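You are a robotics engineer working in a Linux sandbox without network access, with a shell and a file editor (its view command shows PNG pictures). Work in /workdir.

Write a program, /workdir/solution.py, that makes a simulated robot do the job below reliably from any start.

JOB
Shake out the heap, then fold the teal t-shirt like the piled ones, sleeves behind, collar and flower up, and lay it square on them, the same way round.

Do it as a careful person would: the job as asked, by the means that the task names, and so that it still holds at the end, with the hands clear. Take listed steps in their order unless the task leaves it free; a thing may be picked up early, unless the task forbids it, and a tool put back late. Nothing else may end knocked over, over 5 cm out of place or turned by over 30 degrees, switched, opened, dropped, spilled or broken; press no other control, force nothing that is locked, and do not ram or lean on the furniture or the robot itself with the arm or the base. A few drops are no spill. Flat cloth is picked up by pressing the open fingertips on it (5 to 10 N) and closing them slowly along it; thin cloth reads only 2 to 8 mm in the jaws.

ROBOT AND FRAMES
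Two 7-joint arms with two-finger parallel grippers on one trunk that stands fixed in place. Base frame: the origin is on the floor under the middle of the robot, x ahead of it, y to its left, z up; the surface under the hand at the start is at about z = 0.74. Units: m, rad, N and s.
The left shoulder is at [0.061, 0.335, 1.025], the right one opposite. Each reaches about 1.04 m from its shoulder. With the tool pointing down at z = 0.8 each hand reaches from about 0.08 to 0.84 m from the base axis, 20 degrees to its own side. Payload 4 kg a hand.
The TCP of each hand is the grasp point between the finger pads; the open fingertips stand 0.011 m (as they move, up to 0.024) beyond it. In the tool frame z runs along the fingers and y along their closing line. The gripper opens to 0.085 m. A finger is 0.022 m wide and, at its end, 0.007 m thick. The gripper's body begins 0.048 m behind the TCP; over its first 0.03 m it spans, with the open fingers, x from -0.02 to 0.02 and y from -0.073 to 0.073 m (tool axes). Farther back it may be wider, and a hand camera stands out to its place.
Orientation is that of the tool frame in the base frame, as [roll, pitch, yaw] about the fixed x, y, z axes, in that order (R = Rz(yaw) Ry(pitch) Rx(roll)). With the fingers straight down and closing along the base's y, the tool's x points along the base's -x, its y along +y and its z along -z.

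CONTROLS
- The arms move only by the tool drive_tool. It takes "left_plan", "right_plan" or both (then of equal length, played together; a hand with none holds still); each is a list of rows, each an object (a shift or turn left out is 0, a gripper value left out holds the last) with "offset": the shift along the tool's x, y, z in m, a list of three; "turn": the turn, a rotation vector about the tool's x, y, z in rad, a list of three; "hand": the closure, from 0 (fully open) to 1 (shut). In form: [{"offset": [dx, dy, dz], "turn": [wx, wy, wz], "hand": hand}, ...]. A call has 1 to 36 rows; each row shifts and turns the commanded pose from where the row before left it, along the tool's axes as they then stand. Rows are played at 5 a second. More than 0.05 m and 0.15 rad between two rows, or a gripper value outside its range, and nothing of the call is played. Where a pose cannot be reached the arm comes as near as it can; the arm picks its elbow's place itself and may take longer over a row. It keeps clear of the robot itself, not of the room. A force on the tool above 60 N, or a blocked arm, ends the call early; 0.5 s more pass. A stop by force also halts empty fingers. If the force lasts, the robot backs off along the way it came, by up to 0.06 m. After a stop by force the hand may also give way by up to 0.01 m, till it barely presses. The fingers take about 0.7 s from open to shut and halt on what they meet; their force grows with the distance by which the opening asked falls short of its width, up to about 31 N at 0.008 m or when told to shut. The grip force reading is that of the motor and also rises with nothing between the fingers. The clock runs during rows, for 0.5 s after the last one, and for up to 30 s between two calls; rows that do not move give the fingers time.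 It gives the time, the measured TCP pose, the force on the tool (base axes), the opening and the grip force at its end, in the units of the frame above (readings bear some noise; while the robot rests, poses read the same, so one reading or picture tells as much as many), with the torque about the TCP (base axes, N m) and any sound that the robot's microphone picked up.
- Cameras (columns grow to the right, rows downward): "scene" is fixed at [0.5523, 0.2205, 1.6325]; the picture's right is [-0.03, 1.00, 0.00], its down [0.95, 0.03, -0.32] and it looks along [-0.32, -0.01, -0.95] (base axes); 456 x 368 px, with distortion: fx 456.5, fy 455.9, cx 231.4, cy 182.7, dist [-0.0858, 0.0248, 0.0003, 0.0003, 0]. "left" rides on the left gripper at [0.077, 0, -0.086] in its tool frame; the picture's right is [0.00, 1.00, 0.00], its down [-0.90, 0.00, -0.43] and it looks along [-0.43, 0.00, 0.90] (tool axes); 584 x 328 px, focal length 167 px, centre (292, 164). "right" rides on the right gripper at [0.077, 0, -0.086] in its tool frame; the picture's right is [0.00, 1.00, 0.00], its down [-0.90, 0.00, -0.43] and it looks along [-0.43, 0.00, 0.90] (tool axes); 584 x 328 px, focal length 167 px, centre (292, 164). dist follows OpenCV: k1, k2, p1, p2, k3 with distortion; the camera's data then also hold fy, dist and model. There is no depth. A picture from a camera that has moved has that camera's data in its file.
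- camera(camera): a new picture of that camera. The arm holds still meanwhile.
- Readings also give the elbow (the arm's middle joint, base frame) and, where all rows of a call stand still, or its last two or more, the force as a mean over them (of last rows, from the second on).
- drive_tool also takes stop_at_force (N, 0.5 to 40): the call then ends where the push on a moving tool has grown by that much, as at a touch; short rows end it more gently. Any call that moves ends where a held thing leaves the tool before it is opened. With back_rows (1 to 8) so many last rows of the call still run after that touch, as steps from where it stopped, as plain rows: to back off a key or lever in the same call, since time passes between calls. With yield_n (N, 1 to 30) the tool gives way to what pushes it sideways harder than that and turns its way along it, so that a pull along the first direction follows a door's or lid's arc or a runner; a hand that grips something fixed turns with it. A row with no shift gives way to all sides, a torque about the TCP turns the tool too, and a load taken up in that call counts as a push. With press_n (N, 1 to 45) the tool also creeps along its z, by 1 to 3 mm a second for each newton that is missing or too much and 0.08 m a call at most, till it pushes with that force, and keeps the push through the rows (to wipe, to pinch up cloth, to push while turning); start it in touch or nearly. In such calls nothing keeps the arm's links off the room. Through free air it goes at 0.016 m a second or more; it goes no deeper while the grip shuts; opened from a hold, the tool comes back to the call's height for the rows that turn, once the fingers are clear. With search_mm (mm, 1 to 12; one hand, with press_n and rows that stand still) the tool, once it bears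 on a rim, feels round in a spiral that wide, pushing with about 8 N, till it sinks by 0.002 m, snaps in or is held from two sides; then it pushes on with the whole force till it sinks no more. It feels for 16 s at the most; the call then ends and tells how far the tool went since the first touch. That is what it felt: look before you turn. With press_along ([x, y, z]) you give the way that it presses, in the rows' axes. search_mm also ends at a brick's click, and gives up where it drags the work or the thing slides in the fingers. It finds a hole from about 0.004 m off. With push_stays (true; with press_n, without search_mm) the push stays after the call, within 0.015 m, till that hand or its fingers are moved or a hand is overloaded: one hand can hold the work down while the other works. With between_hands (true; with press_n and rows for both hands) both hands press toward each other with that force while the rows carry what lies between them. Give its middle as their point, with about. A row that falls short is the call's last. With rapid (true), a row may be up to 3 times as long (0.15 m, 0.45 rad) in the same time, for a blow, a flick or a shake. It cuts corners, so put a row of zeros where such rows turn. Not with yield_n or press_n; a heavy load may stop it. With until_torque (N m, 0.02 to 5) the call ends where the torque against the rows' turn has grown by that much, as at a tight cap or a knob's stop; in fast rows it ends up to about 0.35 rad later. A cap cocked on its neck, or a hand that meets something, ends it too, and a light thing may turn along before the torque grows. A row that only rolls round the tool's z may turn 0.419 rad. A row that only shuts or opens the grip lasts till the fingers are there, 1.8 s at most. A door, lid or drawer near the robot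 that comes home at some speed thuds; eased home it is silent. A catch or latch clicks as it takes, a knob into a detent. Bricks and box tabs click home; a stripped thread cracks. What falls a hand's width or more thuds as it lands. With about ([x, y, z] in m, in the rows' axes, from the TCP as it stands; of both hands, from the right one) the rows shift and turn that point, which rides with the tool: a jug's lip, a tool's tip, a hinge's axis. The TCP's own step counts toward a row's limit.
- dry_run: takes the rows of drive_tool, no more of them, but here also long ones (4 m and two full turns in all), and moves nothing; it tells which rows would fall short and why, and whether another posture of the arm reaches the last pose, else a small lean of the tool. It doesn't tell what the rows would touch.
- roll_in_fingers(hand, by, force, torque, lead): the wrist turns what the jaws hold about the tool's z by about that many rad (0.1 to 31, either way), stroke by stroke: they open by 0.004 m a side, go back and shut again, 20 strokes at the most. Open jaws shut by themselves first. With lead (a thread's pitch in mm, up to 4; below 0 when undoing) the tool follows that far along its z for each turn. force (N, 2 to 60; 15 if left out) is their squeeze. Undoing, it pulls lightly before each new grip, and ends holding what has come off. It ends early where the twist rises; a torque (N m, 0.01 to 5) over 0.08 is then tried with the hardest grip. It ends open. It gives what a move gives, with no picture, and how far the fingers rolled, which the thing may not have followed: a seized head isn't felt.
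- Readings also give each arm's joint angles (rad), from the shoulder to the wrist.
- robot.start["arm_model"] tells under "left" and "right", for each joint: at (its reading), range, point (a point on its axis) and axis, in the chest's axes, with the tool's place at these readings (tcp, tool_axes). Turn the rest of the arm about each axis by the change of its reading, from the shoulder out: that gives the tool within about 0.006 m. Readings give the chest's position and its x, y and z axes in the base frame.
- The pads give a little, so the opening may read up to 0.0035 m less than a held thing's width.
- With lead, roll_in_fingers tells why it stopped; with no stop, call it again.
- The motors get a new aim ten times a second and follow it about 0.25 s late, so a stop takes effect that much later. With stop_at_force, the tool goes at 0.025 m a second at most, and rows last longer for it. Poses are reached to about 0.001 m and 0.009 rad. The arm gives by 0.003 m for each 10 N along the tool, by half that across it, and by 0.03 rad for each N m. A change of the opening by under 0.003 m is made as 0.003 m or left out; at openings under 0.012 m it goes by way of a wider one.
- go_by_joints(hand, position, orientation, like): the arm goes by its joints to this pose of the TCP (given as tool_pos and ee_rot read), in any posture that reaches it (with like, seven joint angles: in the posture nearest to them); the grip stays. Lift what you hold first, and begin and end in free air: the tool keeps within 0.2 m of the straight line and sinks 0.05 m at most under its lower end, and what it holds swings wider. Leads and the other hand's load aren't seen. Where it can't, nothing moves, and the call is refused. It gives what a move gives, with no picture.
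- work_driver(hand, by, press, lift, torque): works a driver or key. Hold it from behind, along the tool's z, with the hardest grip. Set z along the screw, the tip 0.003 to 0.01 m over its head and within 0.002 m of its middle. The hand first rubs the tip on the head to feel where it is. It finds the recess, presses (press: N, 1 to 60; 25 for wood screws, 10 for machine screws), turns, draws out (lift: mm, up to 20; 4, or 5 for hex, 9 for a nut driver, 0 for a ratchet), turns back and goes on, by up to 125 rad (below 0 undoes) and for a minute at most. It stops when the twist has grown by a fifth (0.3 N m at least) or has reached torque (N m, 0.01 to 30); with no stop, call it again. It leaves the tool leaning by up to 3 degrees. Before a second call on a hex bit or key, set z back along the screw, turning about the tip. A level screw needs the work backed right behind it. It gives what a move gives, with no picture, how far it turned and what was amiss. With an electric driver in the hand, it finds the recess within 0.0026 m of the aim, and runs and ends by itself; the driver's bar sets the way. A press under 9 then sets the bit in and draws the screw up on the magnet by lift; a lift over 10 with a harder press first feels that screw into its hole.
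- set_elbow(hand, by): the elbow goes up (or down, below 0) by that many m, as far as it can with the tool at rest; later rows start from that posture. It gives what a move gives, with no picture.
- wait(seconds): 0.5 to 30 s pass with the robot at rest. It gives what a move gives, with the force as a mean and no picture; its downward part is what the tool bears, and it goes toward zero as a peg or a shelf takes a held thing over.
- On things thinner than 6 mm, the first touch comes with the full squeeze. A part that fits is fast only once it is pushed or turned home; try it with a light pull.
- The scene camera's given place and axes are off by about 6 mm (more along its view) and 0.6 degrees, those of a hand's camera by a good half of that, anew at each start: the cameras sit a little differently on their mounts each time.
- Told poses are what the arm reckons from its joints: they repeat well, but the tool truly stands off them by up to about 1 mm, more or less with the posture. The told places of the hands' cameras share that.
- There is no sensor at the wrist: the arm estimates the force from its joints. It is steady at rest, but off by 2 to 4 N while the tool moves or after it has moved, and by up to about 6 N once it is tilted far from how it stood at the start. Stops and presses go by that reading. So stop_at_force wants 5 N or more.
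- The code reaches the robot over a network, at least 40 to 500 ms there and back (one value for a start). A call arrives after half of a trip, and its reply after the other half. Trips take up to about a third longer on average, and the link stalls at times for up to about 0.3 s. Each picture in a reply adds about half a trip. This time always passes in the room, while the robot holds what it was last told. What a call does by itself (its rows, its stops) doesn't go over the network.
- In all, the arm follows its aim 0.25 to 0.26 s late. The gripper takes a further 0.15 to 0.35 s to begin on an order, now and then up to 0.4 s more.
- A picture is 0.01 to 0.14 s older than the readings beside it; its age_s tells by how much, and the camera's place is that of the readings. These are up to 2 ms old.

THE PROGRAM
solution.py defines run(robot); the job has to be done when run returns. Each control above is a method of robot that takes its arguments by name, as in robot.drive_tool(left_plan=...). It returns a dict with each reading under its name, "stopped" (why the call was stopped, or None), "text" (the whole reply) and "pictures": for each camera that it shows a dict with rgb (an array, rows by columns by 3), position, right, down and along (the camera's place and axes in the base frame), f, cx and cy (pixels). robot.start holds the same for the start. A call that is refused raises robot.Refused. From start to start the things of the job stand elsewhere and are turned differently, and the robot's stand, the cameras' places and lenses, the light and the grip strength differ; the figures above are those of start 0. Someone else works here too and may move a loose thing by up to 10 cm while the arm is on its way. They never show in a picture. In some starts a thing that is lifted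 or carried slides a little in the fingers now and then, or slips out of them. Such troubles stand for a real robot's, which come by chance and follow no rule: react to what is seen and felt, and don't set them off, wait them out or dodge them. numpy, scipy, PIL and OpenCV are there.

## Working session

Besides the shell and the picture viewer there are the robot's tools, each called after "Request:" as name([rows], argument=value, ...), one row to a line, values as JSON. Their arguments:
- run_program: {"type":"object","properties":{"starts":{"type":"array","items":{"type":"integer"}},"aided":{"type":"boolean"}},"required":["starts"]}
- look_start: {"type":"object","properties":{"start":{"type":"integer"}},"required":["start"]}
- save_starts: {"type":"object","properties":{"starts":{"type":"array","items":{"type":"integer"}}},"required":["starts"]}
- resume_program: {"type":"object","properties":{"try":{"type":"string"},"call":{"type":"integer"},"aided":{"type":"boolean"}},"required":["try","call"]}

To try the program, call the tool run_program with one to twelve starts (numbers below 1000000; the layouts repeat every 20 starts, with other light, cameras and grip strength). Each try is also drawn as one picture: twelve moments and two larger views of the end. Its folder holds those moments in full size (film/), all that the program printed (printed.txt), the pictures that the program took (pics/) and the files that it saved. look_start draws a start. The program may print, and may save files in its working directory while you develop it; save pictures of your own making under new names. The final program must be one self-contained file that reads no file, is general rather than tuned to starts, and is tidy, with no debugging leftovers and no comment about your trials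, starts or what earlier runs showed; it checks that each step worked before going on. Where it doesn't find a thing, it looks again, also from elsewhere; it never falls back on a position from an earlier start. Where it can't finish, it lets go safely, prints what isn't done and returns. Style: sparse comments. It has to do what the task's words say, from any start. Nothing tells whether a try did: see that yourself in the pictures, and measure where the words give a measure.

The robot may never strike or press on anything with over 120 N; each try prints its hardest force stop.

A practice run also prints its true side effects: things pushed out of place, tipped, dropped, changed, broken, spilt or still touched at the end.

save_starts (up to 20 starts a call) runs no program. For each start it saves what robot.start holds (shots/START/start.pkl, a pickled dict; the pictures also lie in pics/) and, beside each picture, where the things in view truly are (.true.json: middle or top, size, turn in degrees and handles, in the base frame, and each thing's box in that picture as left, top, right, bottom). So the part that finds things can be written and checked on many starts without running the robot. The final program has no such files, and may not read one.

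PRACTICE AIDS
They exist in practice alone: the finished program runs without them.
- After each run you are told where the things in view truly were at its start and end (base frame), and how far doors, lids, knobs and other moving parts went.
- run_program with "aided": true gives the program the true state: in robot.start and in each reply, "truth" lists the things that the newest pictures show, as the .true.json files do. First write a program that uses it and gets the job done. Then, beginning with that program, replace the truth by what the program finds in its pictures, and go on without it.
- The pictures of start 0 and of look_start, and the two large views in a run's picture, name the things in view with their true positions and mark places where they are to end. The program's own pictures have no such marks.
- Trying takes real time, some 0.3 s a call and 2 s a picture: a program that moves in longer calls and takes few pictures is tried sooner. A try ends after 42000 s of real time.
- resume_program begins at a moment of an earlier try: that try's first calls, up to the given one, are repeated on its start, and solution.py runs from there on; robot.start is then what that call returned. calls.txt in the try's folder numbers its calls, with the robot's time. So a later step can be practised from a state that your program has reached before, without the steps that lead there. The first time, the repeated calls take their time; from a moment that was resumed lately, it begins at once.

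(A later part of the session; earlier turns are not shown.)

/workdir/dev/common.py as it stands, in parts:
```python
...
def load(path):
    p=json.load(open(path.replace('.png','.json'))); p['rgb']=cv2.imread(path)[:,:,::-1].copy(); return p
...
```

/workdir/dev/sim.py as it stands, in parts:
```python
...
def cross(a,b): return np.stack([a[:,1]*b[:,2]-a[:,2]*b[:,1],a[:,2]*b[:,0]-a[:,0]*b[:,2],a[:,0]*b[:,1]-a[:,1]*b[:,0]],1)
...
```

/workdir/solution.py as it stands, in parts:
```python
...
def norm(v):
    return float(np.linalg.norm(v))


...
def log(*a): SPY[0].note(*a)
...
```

View /tmp/wall.png

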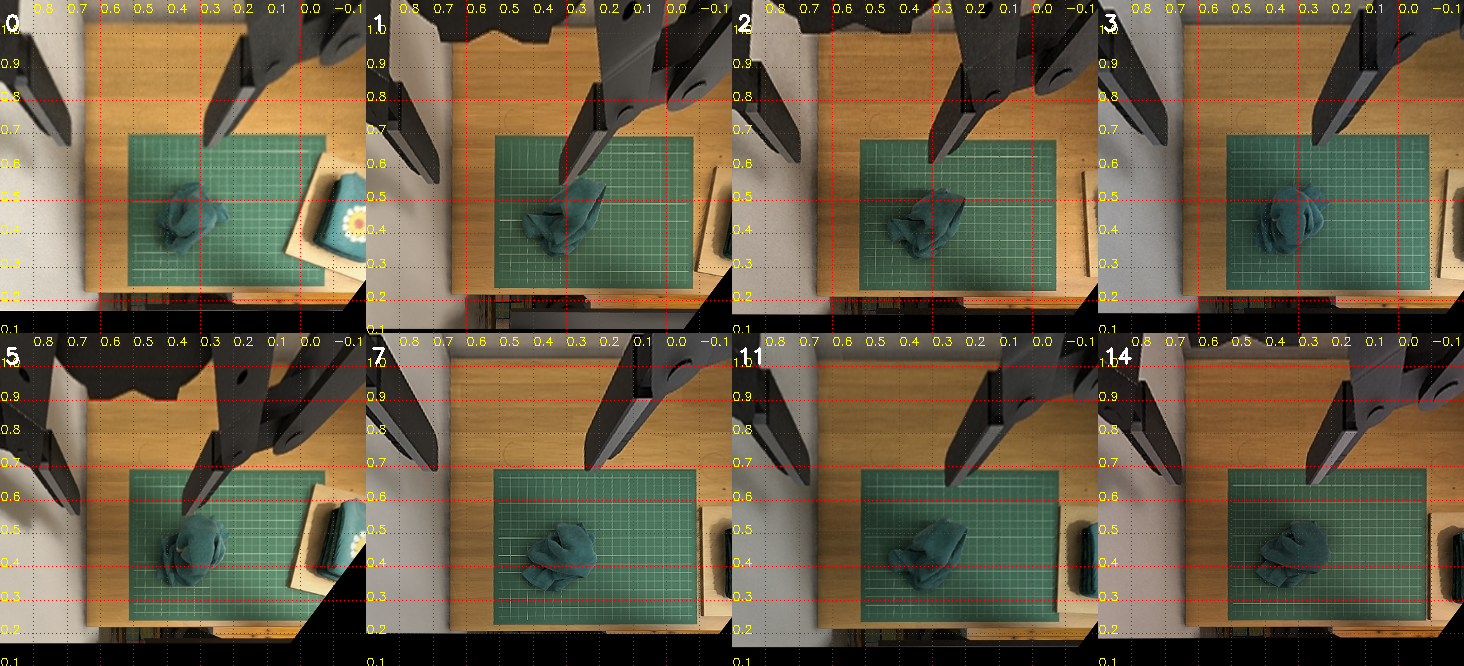

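View /workdir/runs/007_start3/film.png

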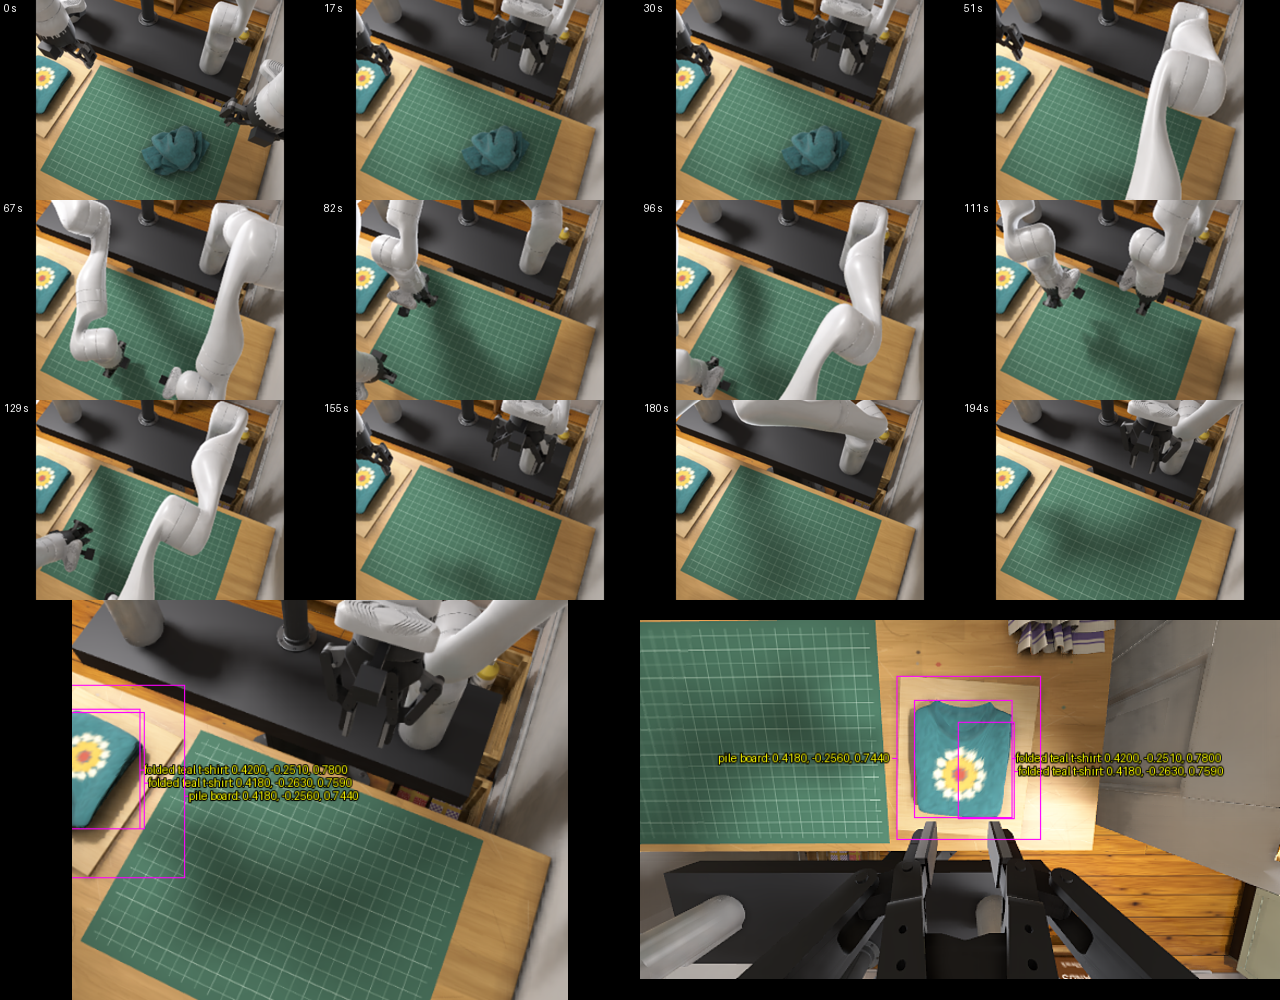

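```bash
cd /workdir; cat dev/sim.py
```

```text
"""My own rough cloth simulator + stand-in robot, for testing program logic only."""
import sys, os, pickle, json, time, importlib.util, traceback
os.environ['OMP_NUM_THREADS']='1'; os.environ['OPENBLAS_NUM_THREADS']='1'
import numpy as np, cv2, scipy.sparse as sp
cv2.setNumThreads(1)
from scipy.spatial import Delaunay, cKDTree
from scipy.spatial.transform import Rotation as Rot
Z=0.74
HALF=[(0.152,0),(0.152,0.245),(0.19,0.215),(0.248,0.29),(0.152,0.372),(0.05,0.40),(0.025,0.39)]
POLY=np.array(HALF+[(-x,y) for x,y in HALF[::-1]])
def cross(a,b): return np.stack([a[:,1]*b[:,2]-a[:,2]*b[:,1],a[:,2]*b[:,0]-a[:,0]*b[:,2],a[:,0]*b[:,1]-a[:,1]*b[:,0]],1)
def dot(a,b): return np.einsum('ij,ij->i',a,b)
class Cloth:
    def __init__(s,rng,h=0.022,bend=float(os.environ.get('BEND',0.017))):
        pts=[]
        for a,b in zip(POLY,np.roll(POLY,-1,0)):
            n=max(1,int(round(np.linalg.norm(b-a)/h))); pts+=[a+(b-a)*i/n for i in range(n)]
        P=POLY.astype('f4')
        for j,x in enumerate(np.arange(-12,13)*h*0.866):
            for y in np.arange(0,0.42,h)+(j%2)*h/2:
                if cv2.pointPolygonTest(P,(float(x),float(y)),True)>0.55*h: pts.append((x,y))
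        s.uv=uv=np.array(pts); T=Delaunay(uv).simplices
        e1=uv[T[:,1]]-uv[T[:,0]]; e2=uv[T[:,2]]-uv[T[:,0]]; A=(e1[:,0]*e2[:,1]-e1[:,1]*e2[:,0])/2
        keep=np.array([cv2.pointPolygonTest(P,tuple(map(float,c)),True)>0.002 for c in uv[T].mean(1)])&(np.abs(A)>2e-5)
        T=np.where((A>0)[:,None],T,T[:,::-1])[keep]; s.T=T; n=s.n=len(uv)
        ed={}
        for t in T:
            for k in range(3): ed.setdefault(tuple(sorted((t[k],t[(k+1)%3]))),[]).append(t[(k+2)%3])
        E=np.array(list(ed)); m=len(E); s.L=np.linalg.norm(uv[E[:,0]]-uv[E[:,1]],axis=1)
        s.D=sp.csr_matrix((np.tile([1.,-1.],m),E.ravel(),np.arange(m+1)*2),shape=(m,n)); s.Dt=s.D.T.tocsr()
        K=np.zeros((n,n)); area=np.abs(A[keep]).sum()/n
        def cot(a,b): return (a@b)/abs(a[0]*b[1]-a[1]*b[0])
        for (i,j),o in ed.items():
            if len(o)==2:
                e0=uv[j]-uv[i]; a,b,c,d=uv[o[0]]-uv[i],uv[o[1]]-uv[i],uv[o[0]]-uv[j],uv[o[1]]-uv[j]
                c1,c2,c3,c4=cot(e0,a),cot(e0,b),cot(-e0,c),cot(-e0,d); k=np.array([c3+c4,c1+c2,-c1-c3,-c2-c4])
                AA=(abs(e0[0]*a[1]-e0[1]*a[0])+abs(e0[0]*b[1]-e0[1]*b[0]))/2; ix=[i,j,o[0],o[1]]
                K[np.ix_(ix,ix)]+=np.outer(k,k)/AA
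        s.K=sp.csr_matrix(K*9.81*bend**3/area)
        s.key=[int(np.argmin(np.linalg.norm(uv-p,axis=1))) for p in [(-0.152,0),(0.152,0),(-0.248,0.29),(0.248,0.29),(0,0.39)]]
        s.far=np.linalg.norm(uv[:,None]-uv[T].mean(1)[None],axis=2)>1.45*h
        s.x=np.c_[uv,np.zeros(n)]; s.v=np.zeros((n,3)); s.box=None; s.k=0; s.xc=None; s.pull=np.zeros((n,3))
    def floor(s,x):
        z=np.where((x[:,0]>0.22)|(x[:,2]>Z-0.004)&(x[:,0]>0.215),Z+0.001,0.0)
        if s.box is not None:
            c,a=s.box; d=x[:,:2]-c; u=np.abs(d@a); w=np.abs(d@[-a[1],a[0]])
            z=z+0.05*np.clip(np.minimum(0.122-u,0.102-w)/0.012,0,1)
        return z
    def step(s,idx,tgt):
        x,v=s.x,s.v; dt=0.0008; sub=5; H=0.004
        if s.xc is None or np.abs((x-s.xc)-(x-s.xc).mean(0)).max()>0.004:
            pr=cKDTree(x).sparse_distance_matrix(cKDTree(x[s.T].mean(1)),0.024,output_type='ndarray')
            ok=s.far[pr['i'],pr['j']]; s.pi,s.pj=pr['i'][ok],pr['j'][ok]; s.xc=x.copy()
        C=None
        if len(s.pi):
            a=x[s.T[:,0]]; e1=x[s.T[:,1]]-a; e2=x[s.T[:,2]]-a; N=cross(e1,e2); nn=np.sqrt(dot(N,N))[:,None]+1e-12; N/=nn
            r=x[s.pi]-a[s.pj]; d=dot(r,N[s.pj]); k=np.flatnonzero(np.abs(d)<H+0.003)
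            j=s.pj[k]; r=r[k]; b1=dot(r,(cross(e2,N)/nn)[j]); b2=dot(r,(cross(N,e1)/nn)[j])
            ok=(b1>-0.12)&(b2>-0.12)&(b1+b2<1.12); k=k[ok]; m=len(k)
            if m:
                j=j[ok]; b1=b1[ok]; b2=b2[ok]; nrm=N[j]*np.sign(d[k])[:,None]; ids=np.c_[s.pi[k],s.T[j]]
                W=np.c_[np.ones(m),b1+b2-1,-b1,-b2]
                C=sp.csr_matrix((W.ravel(),ids.ravel(),np.arange(m+1)*4),shape=(m,s.n)); Ct=C.T
                load=np.bincount(ids.ravel(),np.abs(W).ravel(),s.n); w=1/(np.abs(W)*load[ids]).sum(1)
                hh=(x[:,2]-s.floor(x))[s.pi[k]]; cap=9.81*dt*np.interp(hh,[0.02,0.06],[14,1.5])/w/np.maximum(1,load[s.pi[k]]*0.5)
        zf=s.floor(x); x0=x[idx].copy()
        for q in range(sub):
            xv=s.D@np.hstack([x,v]); e=xv[:,:3]; l=np.sqrt(dot(e,e))+1e-9; st=l-s.L
            f=(np.where(st>0,3.6e5,1.5e5)*st+50*dot(xv[:,3:],e)/l)/l
            acc=-(s.Dt@(e*f[:,None]+1.0*xv[:,3:]))-s.K@(x+0.02*v); s.pull=acc.copy(); acc[:,2]-=9.81
            v+=acc*dt; v*=1-1.3*dt
            if C is not None:
                cv=C@np.hstack([x,v]); vn=dot(cv[:,3:],nrm); gap=dot(cv[:,:3],nrm)-H
                jn=np.maximum(0,-vn+np.where(gap>0,-gap/dt,np.minimum(-gap*60,0.15)))
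                jn=np.minimum(jn,cap); vt=cv[:,3:]-vn[:,None]*nrm; jt=np.minimum(1,0.4*jn/(np.sqrt(dot(vt,vt))+1e-9))
                v+=Ct@((nrm*jn[:,None]-vt*jt[:,None])*w[:,None])
            gap=x[:,2]-zf; jn=np.maximum(0,-v[:,2]-np.maximum(gap/dt,-0.1))*(gap>-0.03)
            v[:,2]+=jn; v[:,:2]*=np.maximum(0,1-0.7*jn/(np.hypot(v[:,0],v[:,1])+1e-9))[:,None]
            if len(idx): v[idx]=(tgt-x0)/(dt*sub)
            x+=v*dt
def ext(w): return 0.0243-0.057*(1-np.sqrt(1-((w/2-0.0059)/0.057)**2))
class Sim:
    class Refused(Exception): pass
    def __init__(s,seed):
        s.rng=rng=np.random.default_rng(seed); n=seed%20
        st=pickle.load(open(f'/workdir/shots/{n}/start.pkl','rb')); s.cam0=st['pictures']; s.base={k:v for k,v in st.items() if k!='pictures'}
        s.c=c=Cloth(rng); s.t=0; s.awake=0; s.quiet=0; s.warned=set(); s.slips=[]; s.shift=None
        s.pile=np.array([rng.uniform(0.40,0.47),rng.uniform(-0.31,-0.135)]); s.pyaw=np.radians(rng.uniform(-19,7)); s.setpile()
        s.h={h:dict(p=np.array(st[h+'_tool_pos']),R=Rot.from_euler('xyz',st[h+'_ee_rot']).as_matrix(),w=0.085,goal=0.085,held={},F=np.zeros(3)) for h in('left','right')}
        for h in s.h.values(): h['cp']=h['p'].copy(); h['cR']=h['R'].copy()
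        s.err={k:(rng.normal(0,0.002,3),Rot.from_rotvec(rng.normal(0,0.0035,3)).as_matrix()) for k in('left','right','scene')}
        s.occ={}
        for k in ('left','right'):
            im=cv2.imread(f'/workdir/runs/005_start7/c003_left.png'); m=(im.max(2)<90)|(im.astype(int).max(2)-im.min(2)<14); m[:190]=0
            m=np.zeros(m.shape,'u1'); f=np.array([(228,194),(232,215),(215,250),(228,285),(292,278),(292,328),(50,328),(135,250),(170,238),(205,197)])
            cv2.fillPoly(m,[f,np.c_[584-f[:,0],f[:,1]]],1); s.occ[k]=m>0
        fn=f'/workdir/dev/heaps/{seed}.npy'; mode=os.environ.get('INIT','heap')
        if mode=='flat':
            a=rng.uniform(-0.1,0.1)+float(os.environ.get('ANG',0)); R=Rot.from_euler('z',a).as_matrix()@np.diag([1,1,1] if seed%2 else [-1,1,-1])
            c.x=(c.x-[0,0.2,0])@R.T+[0.525,0.30,Z+0.002]
        elif os.path.exists(fn): c.x=np.load(fn)
        else:
            i=np.array([rng.integers(c.n)]); c.x=(c.x-c.x[i])@Rot.random(random_state=seed).as_matrix().T+[0.435,0.33,1.3]; p=c.x[i].copy()
            for k in range(1100):
                if k>400: p=p+[0.0006*np.cos(k/50),0.0006*np.sin(k/50),-0.0007]
                else: c.v*=0.99
                c.step(i,p)
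            for k in range(300): c.step(i[:0],p[:0])
            c.x[:,:2]+=[0.435,0.33]-c.x[:,:2].mean(0); os.makedirs('/workdir/dev/heaps',exist_ok=True); np.save(fn,c.x)
        c.v[:]=0; c.xc=None; s.quiet=99
        s.start=s.reply(); s.start['pictures']={k:s.render(k) for k in('scene','right','left')}; s.start['arm_model']=st['arm_model']
    def setpile(s): s.c.box=(s.pile,np.array([np.cos(s.pyaw),np.sin(s.pyaw)]))
    def truth(s):
        x=s.c.x; r=lambda a:np.round(a,3).tolist()
        return [dict(name='teal t-shirt',centre=r(x.mean(0)),own_corners=r(x[s.c.key[:4]]),neck=r(x[s.c.key[4]]),lies_open=0,top_z=r(x[:,2].max()))]
    def reply(s,stopped=None):
        r=dict(s.base,time_s=round(s.t,1),stopped=stopped,text='',pictures={})
        if os.environ.get('AID','1')=='1': r['truth']=s.truth()
        for k,h in s.h.items():
            r[k+'_tool_pos']=np.round(h['p'],4).tolist(); r[k+'_ee_rot']=Rot.from_matrix(h['R']).as_euler('xyz').tolist()
            r[k+'_gripper_width']=round(max(h['w'],0.0045 if h['held'] else 0),4); r[k+'_force']=np.round(h['F'],1).tolist()
        return r
    def tick(s):
        c=s.c; dt=0.004; s.t+=dt; idx=[]; tg=[]; busy=False
        if s.slips and s.t>s.slips[0]:
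            hs=[h for h in s.h.values() if h['held'] and h['p'][2]>0.85]
            if hs: hs[s.rng.integers(len(hs))]['held']={}; s.slips.pop(0); print('  SLIP at',round(s.t,1))
        for h in s.h.values():
            h['p']=h['p']+(h['cp']-h['p'])*dt/0.1; h['R']=h['R']+(h['cR']-h['R'])*dt/0.1
            w0=h['w']; h['w']+=np.clip(h['goal']-w0,-0.11*dt,0.11*dt); e=ext(h['w'])
            top=Z+(0.05 if np.linalg.norm(h['p'][:2]-s.pile)<0.13 else 0)
            low=h['p'][2]+e*h['R'][2,2]-0.011*abs(h['R'][2,0])-(h['w']/2+0.004)*abs(h['R'][2,1]); h['F']=np.array([0,0,max(0,top-low)/0.0003])
            if h['F'][2]>30: s.warn('press %d N'%(h['F'][2]//10*10))
            if h['w']>w0+1e-9 and h['w']>0.01: busy|=bool(h['held']); h['held']={}
            if h['w']<w0-1e-9:
                q=(c.x-h['p'])@h['R']; m=(np.abs(q[:,0])<0.0135)&(q[:,2]>-0.02)&(q[:,2]<e+0.006+0.011*abs(h['R'][2,0]))&(np.abs(q[:,1])<h['w']/2+0.009)
                for i in np.flatnonzero(m&(np.abs(q[:,1])>h['w']/2-0.006)): h['held'].setdefault(i,q[i].copy())
                if h['w']>0.006:
                    for q in h['held'].values(): q[1]-=np.sign(q[1])*(w0-h['w'])/2*(abs(q[1])>0.002)
                    free=[i for i in np.flatnonzero(m) if i not in h['held']]; c.v[free,2]+=0.05
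            if h['held']:
                i=list(h['held']); t=np.array(list(h['held'].values()))@h['R'].T+h['p']; t[:,2]=np.maximum(t[:,2],top+0.001); idx+=i; tg.append(t)
                busy|=np.abs(t-c.x[i]).max()>2e-5; h['F']=h['F']+c.pull[i].sum(0)*0.06/c.n*7
        s.quiet=0 if busy else s.quiet
        if s.quiet<60:
            c.step(np.array(idx,int),np.vstack(tg) if tg else np.zeros((0,3))); s.awake+=dt
            s.quiet=s.quiet+1 if np.percentile(np.abs(c.v),97)<0.012 else max(0,s.quiet)+0.1
    def warn(s,m):
        if m not in s.warned: s.warned.add(m); print('  WARN t=%.1f'%s.t,m)
    def run(s,sec):
        for _ in range(int(sec/0.004)): s.tick()
    def drive_tool(s,left_plan=None,right_plan=None,rapid=False,stop_at_force=None,press_n=None,**kw):
        plans={k:p for k,p in(('left',left_plan),('right',right_plan)) if p}; n=len(next(iter(plans.values()))); k=3 if rapid else 1
        for p in plans.values():
            assert len(p)==n<=36
            for r in p:
                if np.linalg.norm(r.get('offset',0))>0.05*k or np.linalg.norm(r.get('turn',0))>0.15*k or not 0<=r.get('hand',0)<=1: raise s.Refused(f'row {r}')
        s.run(0.15); F0={k:s.h[k]['F'].copy() for k in plans}; stopped=None
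        for i in range(n):
            T=0.2; mv={}
            for k,p in plans.items():
                h=s.h[k]; o=h['cR']@np.array(p[i].get('offset',[0,0,0.])); w=np.array(p[i].get('turn',[0,0,0.]))
                T=max(T,np.linalg.norm(o)/(0.025 if stop_at_force else 0.36),np.linalg.norm(w)/1.2)
                if 'hand' in p[i]:
                    h['goal']=0.085*(1-p[i]['hand'])
                    if not o.any() and not w.any() and abs(h['goal']-h['w'])>0.002: T=max(T,abs(h['goal']-h['w'])/0.11+0.3)
                mv[k]=(o,w)
            m=int(T/0.004); dR={k:Rot.from_rotvec(w/m).as_matrix() for k,(o,w) in mv.items()}
            for _ in range(m):
                for k,(o,w) in mv.items():
                    h=s.h[k]; h['cp']=h['cp']+o/m; h['cR']=h['cR']@dR[k]
                    if press_n: h['cp']=h['cp']+h['cR'][:,2]*np.clip((press_n-h['F'][2])*0.002,-0.02,0.02)*0.004
                s.tick()
                if stop_at_force and any(np.linalg.norm(s.h[k]['F']-F0[k])>stop_at_force for k in plans):
                    stopped='the force on the tool changed by as much as was asked'
                    for k in plans: s.h[k]['cp']=s.h[k]['p'].copy()
                    break
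            s.check()
            if stopped: break
        s.run(0.6); return s.reply(stopped)
    def check(s):
        seg={}
        for k,h in s.h.items():
            sh=np.array([0.06,0.333 if k=='left' else -0.333,1.025]); wr=h['cp']-0.31*h['cR'][:,2]; d=np.linalg.norm(wr-sh)
            if d>0.722 or d<0.245 or wr[1]>0.585 or h['cp'][1]>0.585: s.warn(f'{k} reach {np.round(h["cp"],1)} d={d:.2f} wrist_y={wr[1]:.2f}')
            seg[k]=np.array([h['cp']-t*h['cR'][:,2] for t in np.arange(0.05,0.32,0.02)]+[h['cp']+h['cR']@[0.07,0,-t] for t in(0.13,0.17)])
        d=np.linalg.norm(seg['left'][:,None]-seg['right'][None],axis=2).min()
        if d<0.125: s.warn(f'hands near {d:.2f}')
    def go_by_joints(s,hand,position,orientation,like=None):
        h=s.h[hand]; h['p']=np.array(position); h['R']=Rot.from_euler('xyz',orientation).as_matrix(); h['cp']=h['p'].copy(); h['cR']=h['R'].copy(); s.t+=4; return s.reply()
    def set_flat(s): pass
    def wait(s,seconds): s.run(seconds); return s.reply()
    def set_elbow(s,hand,by): return s.reply()
    def camera(s,camera):
        s.run(0.3); r=s.reply(); return dict(pictures={camera:s.render(camera)},truth=r.get('truth'),text='')
    def paint(s,uv,front):
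        r=np.hypot(uv[:,0],uv[:,1]-0.26); col=np.tile([62.,112,110],(len(uv),1))
        col[front&(r<0.047+0.006*np.cos(12*np.arctan2(uv[:,0],uv[:,1]-0.26)))]=(225,222,205); col[front&(r<0.032)]=(220,180,70); col[front&(r<0.012)]=(200,85,65); return col
    def render(s,cam):
        if cam=='scene': pic={k:v for k,v in s.cam0[cam].items() if k not in('rgb','dist','fy')}; H,W=368,456
        else:
            h=s.h[cam]; R=h['R']; H,W=328,584
            pic=dict(position=h['p']+R@[0.077,0,-0.086],right=R[:,1].copy(),down=R@[-0.902,0,-0.4317],along=R@[-0.4317,0,0.902],f=167.1,cx=292.,cy=164.)
        dp,dR=s.err[cam]; M=np.c_[pic['right'],pic['down'],pic['along']]@dR; o=pic['position']+dp
        v,u=np.indices((H,W)); ray=np.dstack([(u-pic['cx'])/pic['f'],(v-pic['cy'])/pic['f'],np.ones((H,W))])@M.T
        def plane(z): t=(z-o[2])/np.minimum(ray[...,2],-1e-3); return o[:2]+ray[...,:2]*t[...,None],t
        P,depth=plane(Z); im=np.zeros((H,W,3))+(170,165,160); X,Y=P[...,0],P[...,1]
        im[(X>0.22)&(X<1.1)&(Y>-0.55)&(Y<0.645)]=(200,150,85); m=(X>0.24)&(X<0.69)&(Y>-0.08)&(Y<0.52); im[m]=(85,130,100); im[m&((X%0.025<0.002)|(Y%0.025<0.002))]=(150,185,160)
        a=s.c.box[1]; B=np.c_[[a[1],-a[0]],a]; q=(P-s.pile)@B; im[(np.abs(q[...,0])<0.14)&(np.abs(q[...,1])<0.16)]=(220,185,130)
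        for z in np.arange(0.008,0.051,0.006):
            P,t=plane(Z+z); q=(P-s.pile)@B; m=(np.abs(q[...,0])<0.089)&(q[...,1]>-0.112)&(q[...,1]<np.minimum(0.113-0.35*(np.abs(q[...,0])-0.05),0.10+5*q[...,0]**2))
            im[m]=s.paint(q[m]+[0,0.286],np.full(m.sum(),z>0.047))*(1 if z>0.047 else 0.5); depth[m]=t[m]
        c=s.c; X=(c.x-o)@M; p=X[:,:2]/np.maximum(X[:,2:],1e-3)*pic['f']+[pic['cx'],pic['cy']]
        N=cross(c.x[c.T[:,1]]-c.x[c.T[:,0]],c.x[c.T[:,2]]-c.x[c.T[:,0]]); N/=np.linalg.norm(N,axis=1)[:,None]+1e-12; fr=dot(N,o-c.x[c.T[:,0]])>0
        for k,t in enumerate(c.T):
            if X[t,2].min()<0.02: continue
            q=p[t]; x0,y0=np.maximum(np.ceil(q.min(0)).astype(int),0); x1,y1=np.minimum(q.max(0).astype(int)+1,(W,H))
            e1,e2=q[1]-q[0],q[2]-q[0]; det=e1[0]*e2[1]-e1[1]*e2[0]
            if x1<=x0 or y1<=y0 or abs(det)<1e-6: continue
            du,dv=u[y0:y1,x0:x1]-q[0,0],v[y0:y1,x0:x1]-q[0,1]; b1=(du*e2[1]-dv*e2[0])/det; b2=(dv*e1[0]-du*e1[1])/det; b=np.dstack([1-b1-b2,b1,b2])
            z=1/(b@(1/X[t,2]))-0.002; m=(b.min(2)>=-1e-6)&(z<depth[y0:y1,x0:x1])
            if m.any():
                depth[y0:y1,x0:x1][m]=z[m]; im[y0:y1,x0:x1][m]=s.paint(b[m]@c.uv[t],np.full(m.sum(),fr[k]))*(0.55+0.45*abs(N[k]@[0.2,-0.3,0.93]))
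        if cam!='scene': im[s.occ[cam]]=(45,43,42)
        pic['rgb']=np.clip(cv2.GaussianBlur(im,(0,0),0.7)+s.rng.normal(0,2,im.shape),0,255).astype('u1'); return pic
    def verdict(s):
        a=s.c.box[1]; q=(s.c.x[:,:2]-s.pile)@np.c_[a,[-a[1],a[0]]]; lo,hi=q.min(0),q.max(0)
        return 'edges(mm) near %d far %d right %d left %d top %d neck %s'%(*(1000*np.array([-0.1145-lo[0],hi[0]-0.1145,-0.0945-lo[1],hi[1]-0.0945,s.c.x[:,2].max()-0.791])),np.round(q[s.c.key[4]],3))
if __name__=='__main__':
    src=open(os.environ.get('SOL','/workdir/solution.py')).read()
    for seed in map(int,sys.argv[1:]):
        d=f'/tmp/sim/start{seed}'; os.system(f'rm -rf {d}; mkdir -p {d}'); os.chdir(d); m={'__name__':'sol'}; exec(compile(src,'solution.py','exec'),m)
        t0=time.time(); r=Sim(seed); r.slips=eval(os.environ.get('SLIPS','[]'))
        try: m['run'](r)
        except Exception: traceback.print_exc()
        r.run(1); np.save('end.npy',r.c.x); print(f'seed {seed} t={r.t:.0f} awake={r.awake:.0f} real={time.time()-t0:.0f}',r.verdict(),flush=True)
```

```bash
cd /workdir; cat > dev/kin.py <<'E'
import numpy as np, pickle
from scipy.spatial.transform import Rotation as Rot
M=pickle.load(open('/workdir/shots/0/start.pkl','rb'))['arm_model']; CH=np.array([0,0,1.0246])
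def rot(a,t):
    K=np.array([[0,-a[2],a[1]],[a[2],0,-a[0]],[-a[1],a[0],0]]); return np.eye(3)+np.sin(t)*K+(1-np.cos(t))*K@K
AX={h:np.array(M[h]['axis'])/np.linalg.norm(M[h]['axis'],axis=1)[:,None] for h in M}; PT={h:np.array(M[h]['point']) for h in M}
LIM=np.array(M['left']['range'])
def fk(h,q):
    m=M[h]; R=np.eye(3); t=np.zeros(3); A=[]; P=[]
    for i in range(7):
        A.append(R@AX[h][i]); P.append(R@PT[h][i]+t+CH); r=rot(AX[h][i],q[i]-m['at'][i]); t=t+R@(PT[h][i]-r@PT[h][i]); R=R@r
    p=R@m['tcp']+t+CH; A=np.array(A); P=np.array(P)
    return p,R@np.array(m['tool_axes']).T,np.vstack([np.cross(A,p-P).T,A.T]),P
def err(p,R,tp,tR): return np.r_[tp-p,Rot.from_matrix(tR@R.T).as_rotvec()]
def solve(h,q,tp,tR,it=6,W=np.ones(7),lam=1e-4):
    q=np.array(q,float)
    for _ in range(it):
        p,R,J,P=fk(h,q); e=err(p,R,tp,tR)
        if np.abs(e).max()<2e-4: break
        dq=(W[:,None]*J.T)@np.linalg.solve((J*W)@J.T+lam*np.eye(6),e); q=np.clip(q+dq*min(1,0.3/np.abs(dq).max()),LIM[:,0],LIM[:,1])
    return q
def with_elbow(h,q,tp,tR,e):
    from scipy.optimize import least_squares
    def f(x):
        p,R,J,P=fk(h,x); return np.r_[err(p,R,tp,tR)*[500,500,500,100,100,100],(P[3]-e)/0.004,(x-q)/0.04]
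    return least_squares(f,q).x
E
cat > /tmp/replay.py <<'E'
import sys,re,json,os,pickle; sys.path.insert(0,'/workdir/dev')
from kin import *; from common import load
def parse(d):
    calls=[]
    for l in open(d+'/log.txt'):
        if re.match(r'\d+ t=',l): calls.append(dict(line=l,stop='STOP' in l,h={}))
        elif l.startswith('      ') and 'q=' in l:
            g=lambda k:json.loads(re.search(r' '+k+r'=(\[[^]]*\])',l).group(1))
            calls[-1]['h']['left' if l[6]=='l' else 'right']=dict(p=g('p'),q=g('q'),e=g('e'),w=float(re.search(r' w=([\d.-]+)',l).group(1)))
    return calls
out=[]
class R:
    class Refused(Exception): pass
    def __init__(s,d):
        s.d=d; s.calls=parse(d); s.n=0; s.start=pickle.load(open(f"/workdir/shots/{d.split('start')[1]}/start.pkl",'rb')); s.s={k:v for k,v in s.start.items() if k!='pictures'}
        s.cmd={h:(np.array(s.s[h+'_tool_pos']),Rot.from_euler('xyz',s.s[h+'_ee_rot']).as_matrix()) for h in('left','right')}; s.q={h:np.array(s.s[h+'_joint angles']) for h in s.cmd}
    def __getattr__(s,name):
        def call(**kw):
            c=s.calls[s.n]; s.n+=1; assert name in c['line'],(name,c['line'])
            if name=='camera': return dict(pictures={kw['camera']:load(f"{s.d}/c{s.n:03d}_{kw['camera']}.png")},text='')
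            for h,v in c['h'].items():
                path=[s.cmd[h]]
                if name=='go_by_joints': path=[(np.array(kw['position']),Rot.from_euler('xyz',kw['orientation']).as_matrix())]
                else:
                    for r in kw[h+'_plan']:
                        p,A=path[-1]; path.append((p+A@r['offset'],A@Rot.from_rotvec(r['turn']).as_matrix()))
                if c['stop'] or np.linalg.norm(path[-1][0]-v['p'])>0.015:
                    end=(np.array(v['p']),fk(h,v['q'])[1]); ok=False
                else: end=path[-1]; ok=name=='drive_tool'
                q=with_elbow(h,np.array(v['q']),*end,np.array(v['e']))
                if ok: out.append(dict(h=h,q0=s.q[h],q1=q,path=path,tag=s.d[-10:]+' '+c['line'][:70],e=v['e']))
                s.cmd[h]=end; s.q[h]=q; s.s.update({h+'_tool_pos':v['p'],h+'_ee_rot':Rot.from_matrix(end[1]).as_euler('xyz').tolist(),h+'_gripper_width':v['w'],h+'_joint angles':q.tolist()})
            return dict(s.s,stopped='x' if c['stop'] else None,text='')
        return call
for d in '006_start0 006_start1 006_start2 007_start3 007_start5 007_start7'.split():
    d='/workdir/runs/'+d; os.makedirs('/tmp/rp',exist_ok=True); os.chdir('/tmp/rp'); m={'__name__':'s'}; exec(open(d+'/solution.py').read(),m); r=R(d); m['run'](r); print(d,r.n,len(r.calls),len(out))
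pickle.dump(out,open('/workdir/dev/ikdata.pkl','wb'))
E
python3 /tmp/replay.py
cat > /tmp/fit.py <<'E'
import sys; sys.path.insert(0,'/workdir/dev')
from kin import *
D=pickle.load(open('/workdir/dev/ikdata.pkl','rb')); res=[]
for d in D:
    q=d['q0']; h=d['h']
    for (p0,R0),(p1,R1) in zip(d['path'],d['path'][1:]):
        w=Rot.from_matrix(R0.T@R1).as_rotvec()
        for k in (1/3,2/3,1): q=solve(h,q,p0+(p1-p0)*k,R0@Rot.from_rotvec(w*k).as_matrix())
    e=fk(h,q)[3][3]; res.append(np.linalg.norm(e-d['e']))
    if res[-1]>0.03: print(h[0],d['tag'],len(d['path']),'\n   from',np.round(d['q0'],1),'pred',np.round(q,1),'real',np.round(d['q1'],1),np.round(e,2),d['e'])
print(len(res),np.percentile(res,[50,75,90,100]))
E
python3 /tmp/fit.py | cut -c1-220
```

```text
Not done: a move was stopped
/workdir/runs/006_start0 28 28 19
/workdir/runs/006_start1 46 46 72
Not done: a move was stopped
/workdir/runs/006_start2 42 42 115
/workdir/runs/007_start3 62 62 185
/workdir/runs/007_start5 54 54 241
Not done: a move was stopped
/workdir/runs/007_start7 28 28 260
l 006_start1 33 t=80.9 rt=582 [arm_test/lay_by_hem/pinch] drive_tool left_plan=8 ri 9 
   from [ 0.3 -0.5  0.   2.1  0.1  1.2 -0.3] pred [ 0.1  0.7  0.4  1.6 -0.3  1.   2. ] real [-0.1  0.6  0.1  1.6 -0.1  0.9  1.8] [0.32 0.31 1.36] [0.3, 0.36, 1.37]
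l 006_start1 36 t=92.3 rt=633 [_run_code/arm_test/lay_by_hem] drive_tool left_plan= 12 
   from [ 0.  -0.1  0.1  1.6  0.   0.9  1.6] pred [-0.4 -0.3 -0.   1.9 -0.   1.   0.4] real [-1.2 -0.3 -0.5  1.8 -0.4  1.1  0.8] [-0.05  0.29  1.43] [0.01, 0.2, 1.42]
r 006_start1 41 t=109.2 rt=683 [arm_test/lay_by_hem/pinch] drive_tool left_plan=13  14 
   from [ 0.9  0.2  0.2  1.7 -0.   1.  -0.3] pred [ 0.5  1.1 -0.3  0.6  0.3  1.4  2.6] real [ 0.4  1.2 -0.8  0.6  0.7  1.5  2.5] [ 0.4  -0.16  1.21] [0.42, -0.18, 1.19]
r 006_start1 43 t=117.5 rt=714 [_run_code/arm_test/lay_by_hem] drive_tool left_plan 11 
   from [ 0.4  1.3 -0.8  0.6  0.8  1.4  2.4] pred [ 0.3  0.4 -0.7  1.1  0.4  1.1  0.6] real [ 0.9  0.4  0.2  1.1 -0.1  1.1  0.9] [ 0.23 -0.28  1.41] [0.16, -0.22, 1.42]
r 006_start1 44 t=121.6 rt=736 [_run_code/arm_test/lay_by_hem] drive_tool left_plan 12 
   from [ 0.9  0.4  0.2  1.1 -0.1  1.1  0.9] pred [ 1.3  0.8  0.3  0.6 -0.3  0.9 -1. ] real [ 1.4  0.9  0.9  0.6 -0.9  1.  -0.9] [ 0.14 -0.03  1.31] [0.11, -0.01, 1.29]
r 006_start2 29 t=64.1 rt=454 [_run_code/arm_test/lay_by_hem] drive_tool left_plan= 12 
   from [ 0.8  0.4  0.1  1.1 -0.1  1.   0.9] pred [ 1.3  0.8  0.2  0.6 -0.3  0.9 -1. ] real [ 1.4  0.9  0.8  0.6 -0.8  1.  -0.9] [ 0.15 -0.03  1.31] [0.11, -0.01, 1.3]
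r 007_start3 26 t=60.2 rt=685 [arm_test/lay_by_hem/pinch] drive_tool left_plan=8 ri 9 
   from [ 0.9  0.2  0.3  1.7 -0.   1.  -0.3] pred [ 0.9  1.1  0.6  0.6 -0.5  1.5 -2.2] real [ 1.   1.2  0.9  0.6 -0.8  1.6 -2.1] [ 0.3  -0.03  1.2 ] [0.28, -0.01, 1.18]
l 007_start3 29 t=74.2 rt=741 [_run_code/arm_test/lay_by_hem] drive_tool left_plan= 12 
   from [-0.4 -0.1 -0.3  1.6 -0.   1.   1.7] pred [-0.8 -0.3 -0.3  1.8 -0.2  1.1  0.6] real [-1.2 -0.3 -0.5  1.8 -0.4  1.1  0.8] [-0.03  0.25  1.43] [0.01, 0.2, 1.42]
r 007_start3 54 t=179.4 rt=1152 [_run_code/arm_test/place] drive_tool left_plan=24  25 
   from [ 1.2  1.1  0.5  1.1 -0.3  0.9 -0.8] pred [ 0.1  0.5  0.4  1.2 -0.4  1.5  1.8] real [-0.1  0.5 -0.   1.2 -0.2  1.5  1.7] [ 0.25 -0.32  1.4 ] [0.25, -0.36, 1.4]
r 007_start3 60 t=192.9 rt=1212 [arm_test/place/flower_ray] drive_tool right_plan=7 8 
   from [-0.3 -0.1 -0.1  2.1  0.   1.1  1.7] pred [-0.4 -0.2 -0.6  2.1 -0.1  1.  -0.2] real [-1.1 -0.5 -0.9  2.1 -0.5  1.1  0.3] [-0.04 -0.3   1.43] [-0.04, -0.17, 1.4]
l 007_start5 36 t=97.7 rt=851 [_run_code/arm_test/state] drive_tool left_plan=9 rig 10 
   from [ 0.   1.3 -0.4  0.5  0.6  2.   1.2] pred [-0.4 -0.5 -0.2  2.  -0.2  1.2  0.2] real [-0.1 -0.5 -0.1  2.  -0.1  1.2 -0. ] [-0.14  0.25  1.39] [-0.14, 0.31, 1.39]
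l 007_start5 51 t=151.1 rt=1077 [_run_code/arm_test/place] drive_tool left_plan=8 r 9 
   from [ 0.5  0.6 -0.3  1.7 -0.   0.8 -2.1] pred [ 0.4 -0.5  0.1  2.   0.2  1.2 -0.4] real [ 0.9 -0.5  0.2  2.   0.4  1.3 -0.7] [-0.12  0.42  1.39] [-0.07, 0.5, 1.38]
r 007_start7 26 t=52.4 rt=578 [arm_test/lay_by_hem/pinch] drive_tool left_plan=13 r 14 
   from [ 0.9  0.2  0.3  1.7 -0.   1.  -0.3] pred [ 0.5  1.1 -0.3  0.6  0.3  1.4  2.6] real [ 0.4  1.2 -0.8  0.5  0.7  1.5  2.5] [ 0.39 -0.15  1.21] [0.42, -0.18, 1.19]
260 [0.00643652 0.01037185 0.01970644 0.13089818]
```

```bash
cd /workdir; cat > /tmp/fit.py <<'E'
import sys; sys.path.insert(0,'/workdir/dev')
from kin import *
D=pickle.load(open('/workdir/dev/ikdata.pkl','rb'))
D=[d for d in D if np.abs(d['q1']-d['q0']).max()>0.5]
def run(W,show=False):
    res=[]
    for d in D:
        q=d['q0']; h=d['h']
        for (p0,R0),(p1,R1) in zip(d['path'],d['path'][1:]):
            w=Rot.from_matrix(R0.T@R1).as_rotvec()
            for k in (1/2,1): q=solve(h,q,p0+(p1-p0)*k,R0@Rot.from_rotvec(w*k).as_matrix(),W=np.array(W))
        e=fk(h,q)[3][3]; res.append(np.linalg.norm(e-fk(h,d['q1'])[3][3]))
        if show and res[-1]>0.025: print(h[0],d['tag'],len(d['path']),'\n   from',np.round(d['q0'],1),'pred',np.round(q,1),'real',np.round(d['q1'],1),np.round(e,2),d['e'])
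    print(W,len(res),np.round(np.percentile(res,[50,75,90,100]),3),round(float(np.sqrt(np.mean(np.square(res)))),4),flush=True)
if __name__=='__main__':
  for W in ([1]*7,[1,1,1,1,1,1,.5],[1,1,1,1,1,1,.3],[1,1,1,1,.5,.5,.5],[1,1,2,1,2,1,1],[1,1,2,1,2,1,.6],[1,.5,1,.5,1,.5,.3]): run(W)
E
python3 /tmp/fit.py | cut -c1-220
```

```text
[1, 1, 1, 1, 1, 1, 1] 145 [0.005 0.013 0.032 0.134] 0.0242
[1, 1, 1, 1, 1, 1, 0.5] 145 [0.012 0.023 0.039 0.398] 0.0468
[1, 1, 1, 1, 1, 1, 0.3] 145 [0.023 0.047 0.066 0.423] 0.065
[1, 1, 1, 1, 0.5, 0.5, 0.5] 145 [0.01  0.018 0.033 0.365] 0.0397
[1, 1, 2, 1, 2, 1, 1] 145 [0.008 0.017 0.034 0.376] 0.0389
[1, 1, 2, 1, 2, 1, 0.6] 145 [0.015 0.029 0.051 0.392] 0.0488
[1, 0.5, 1, 0.5, 1, 0.5, 0.3] 145 [0.021 0.038 0.063 0.401] 0.0618
```

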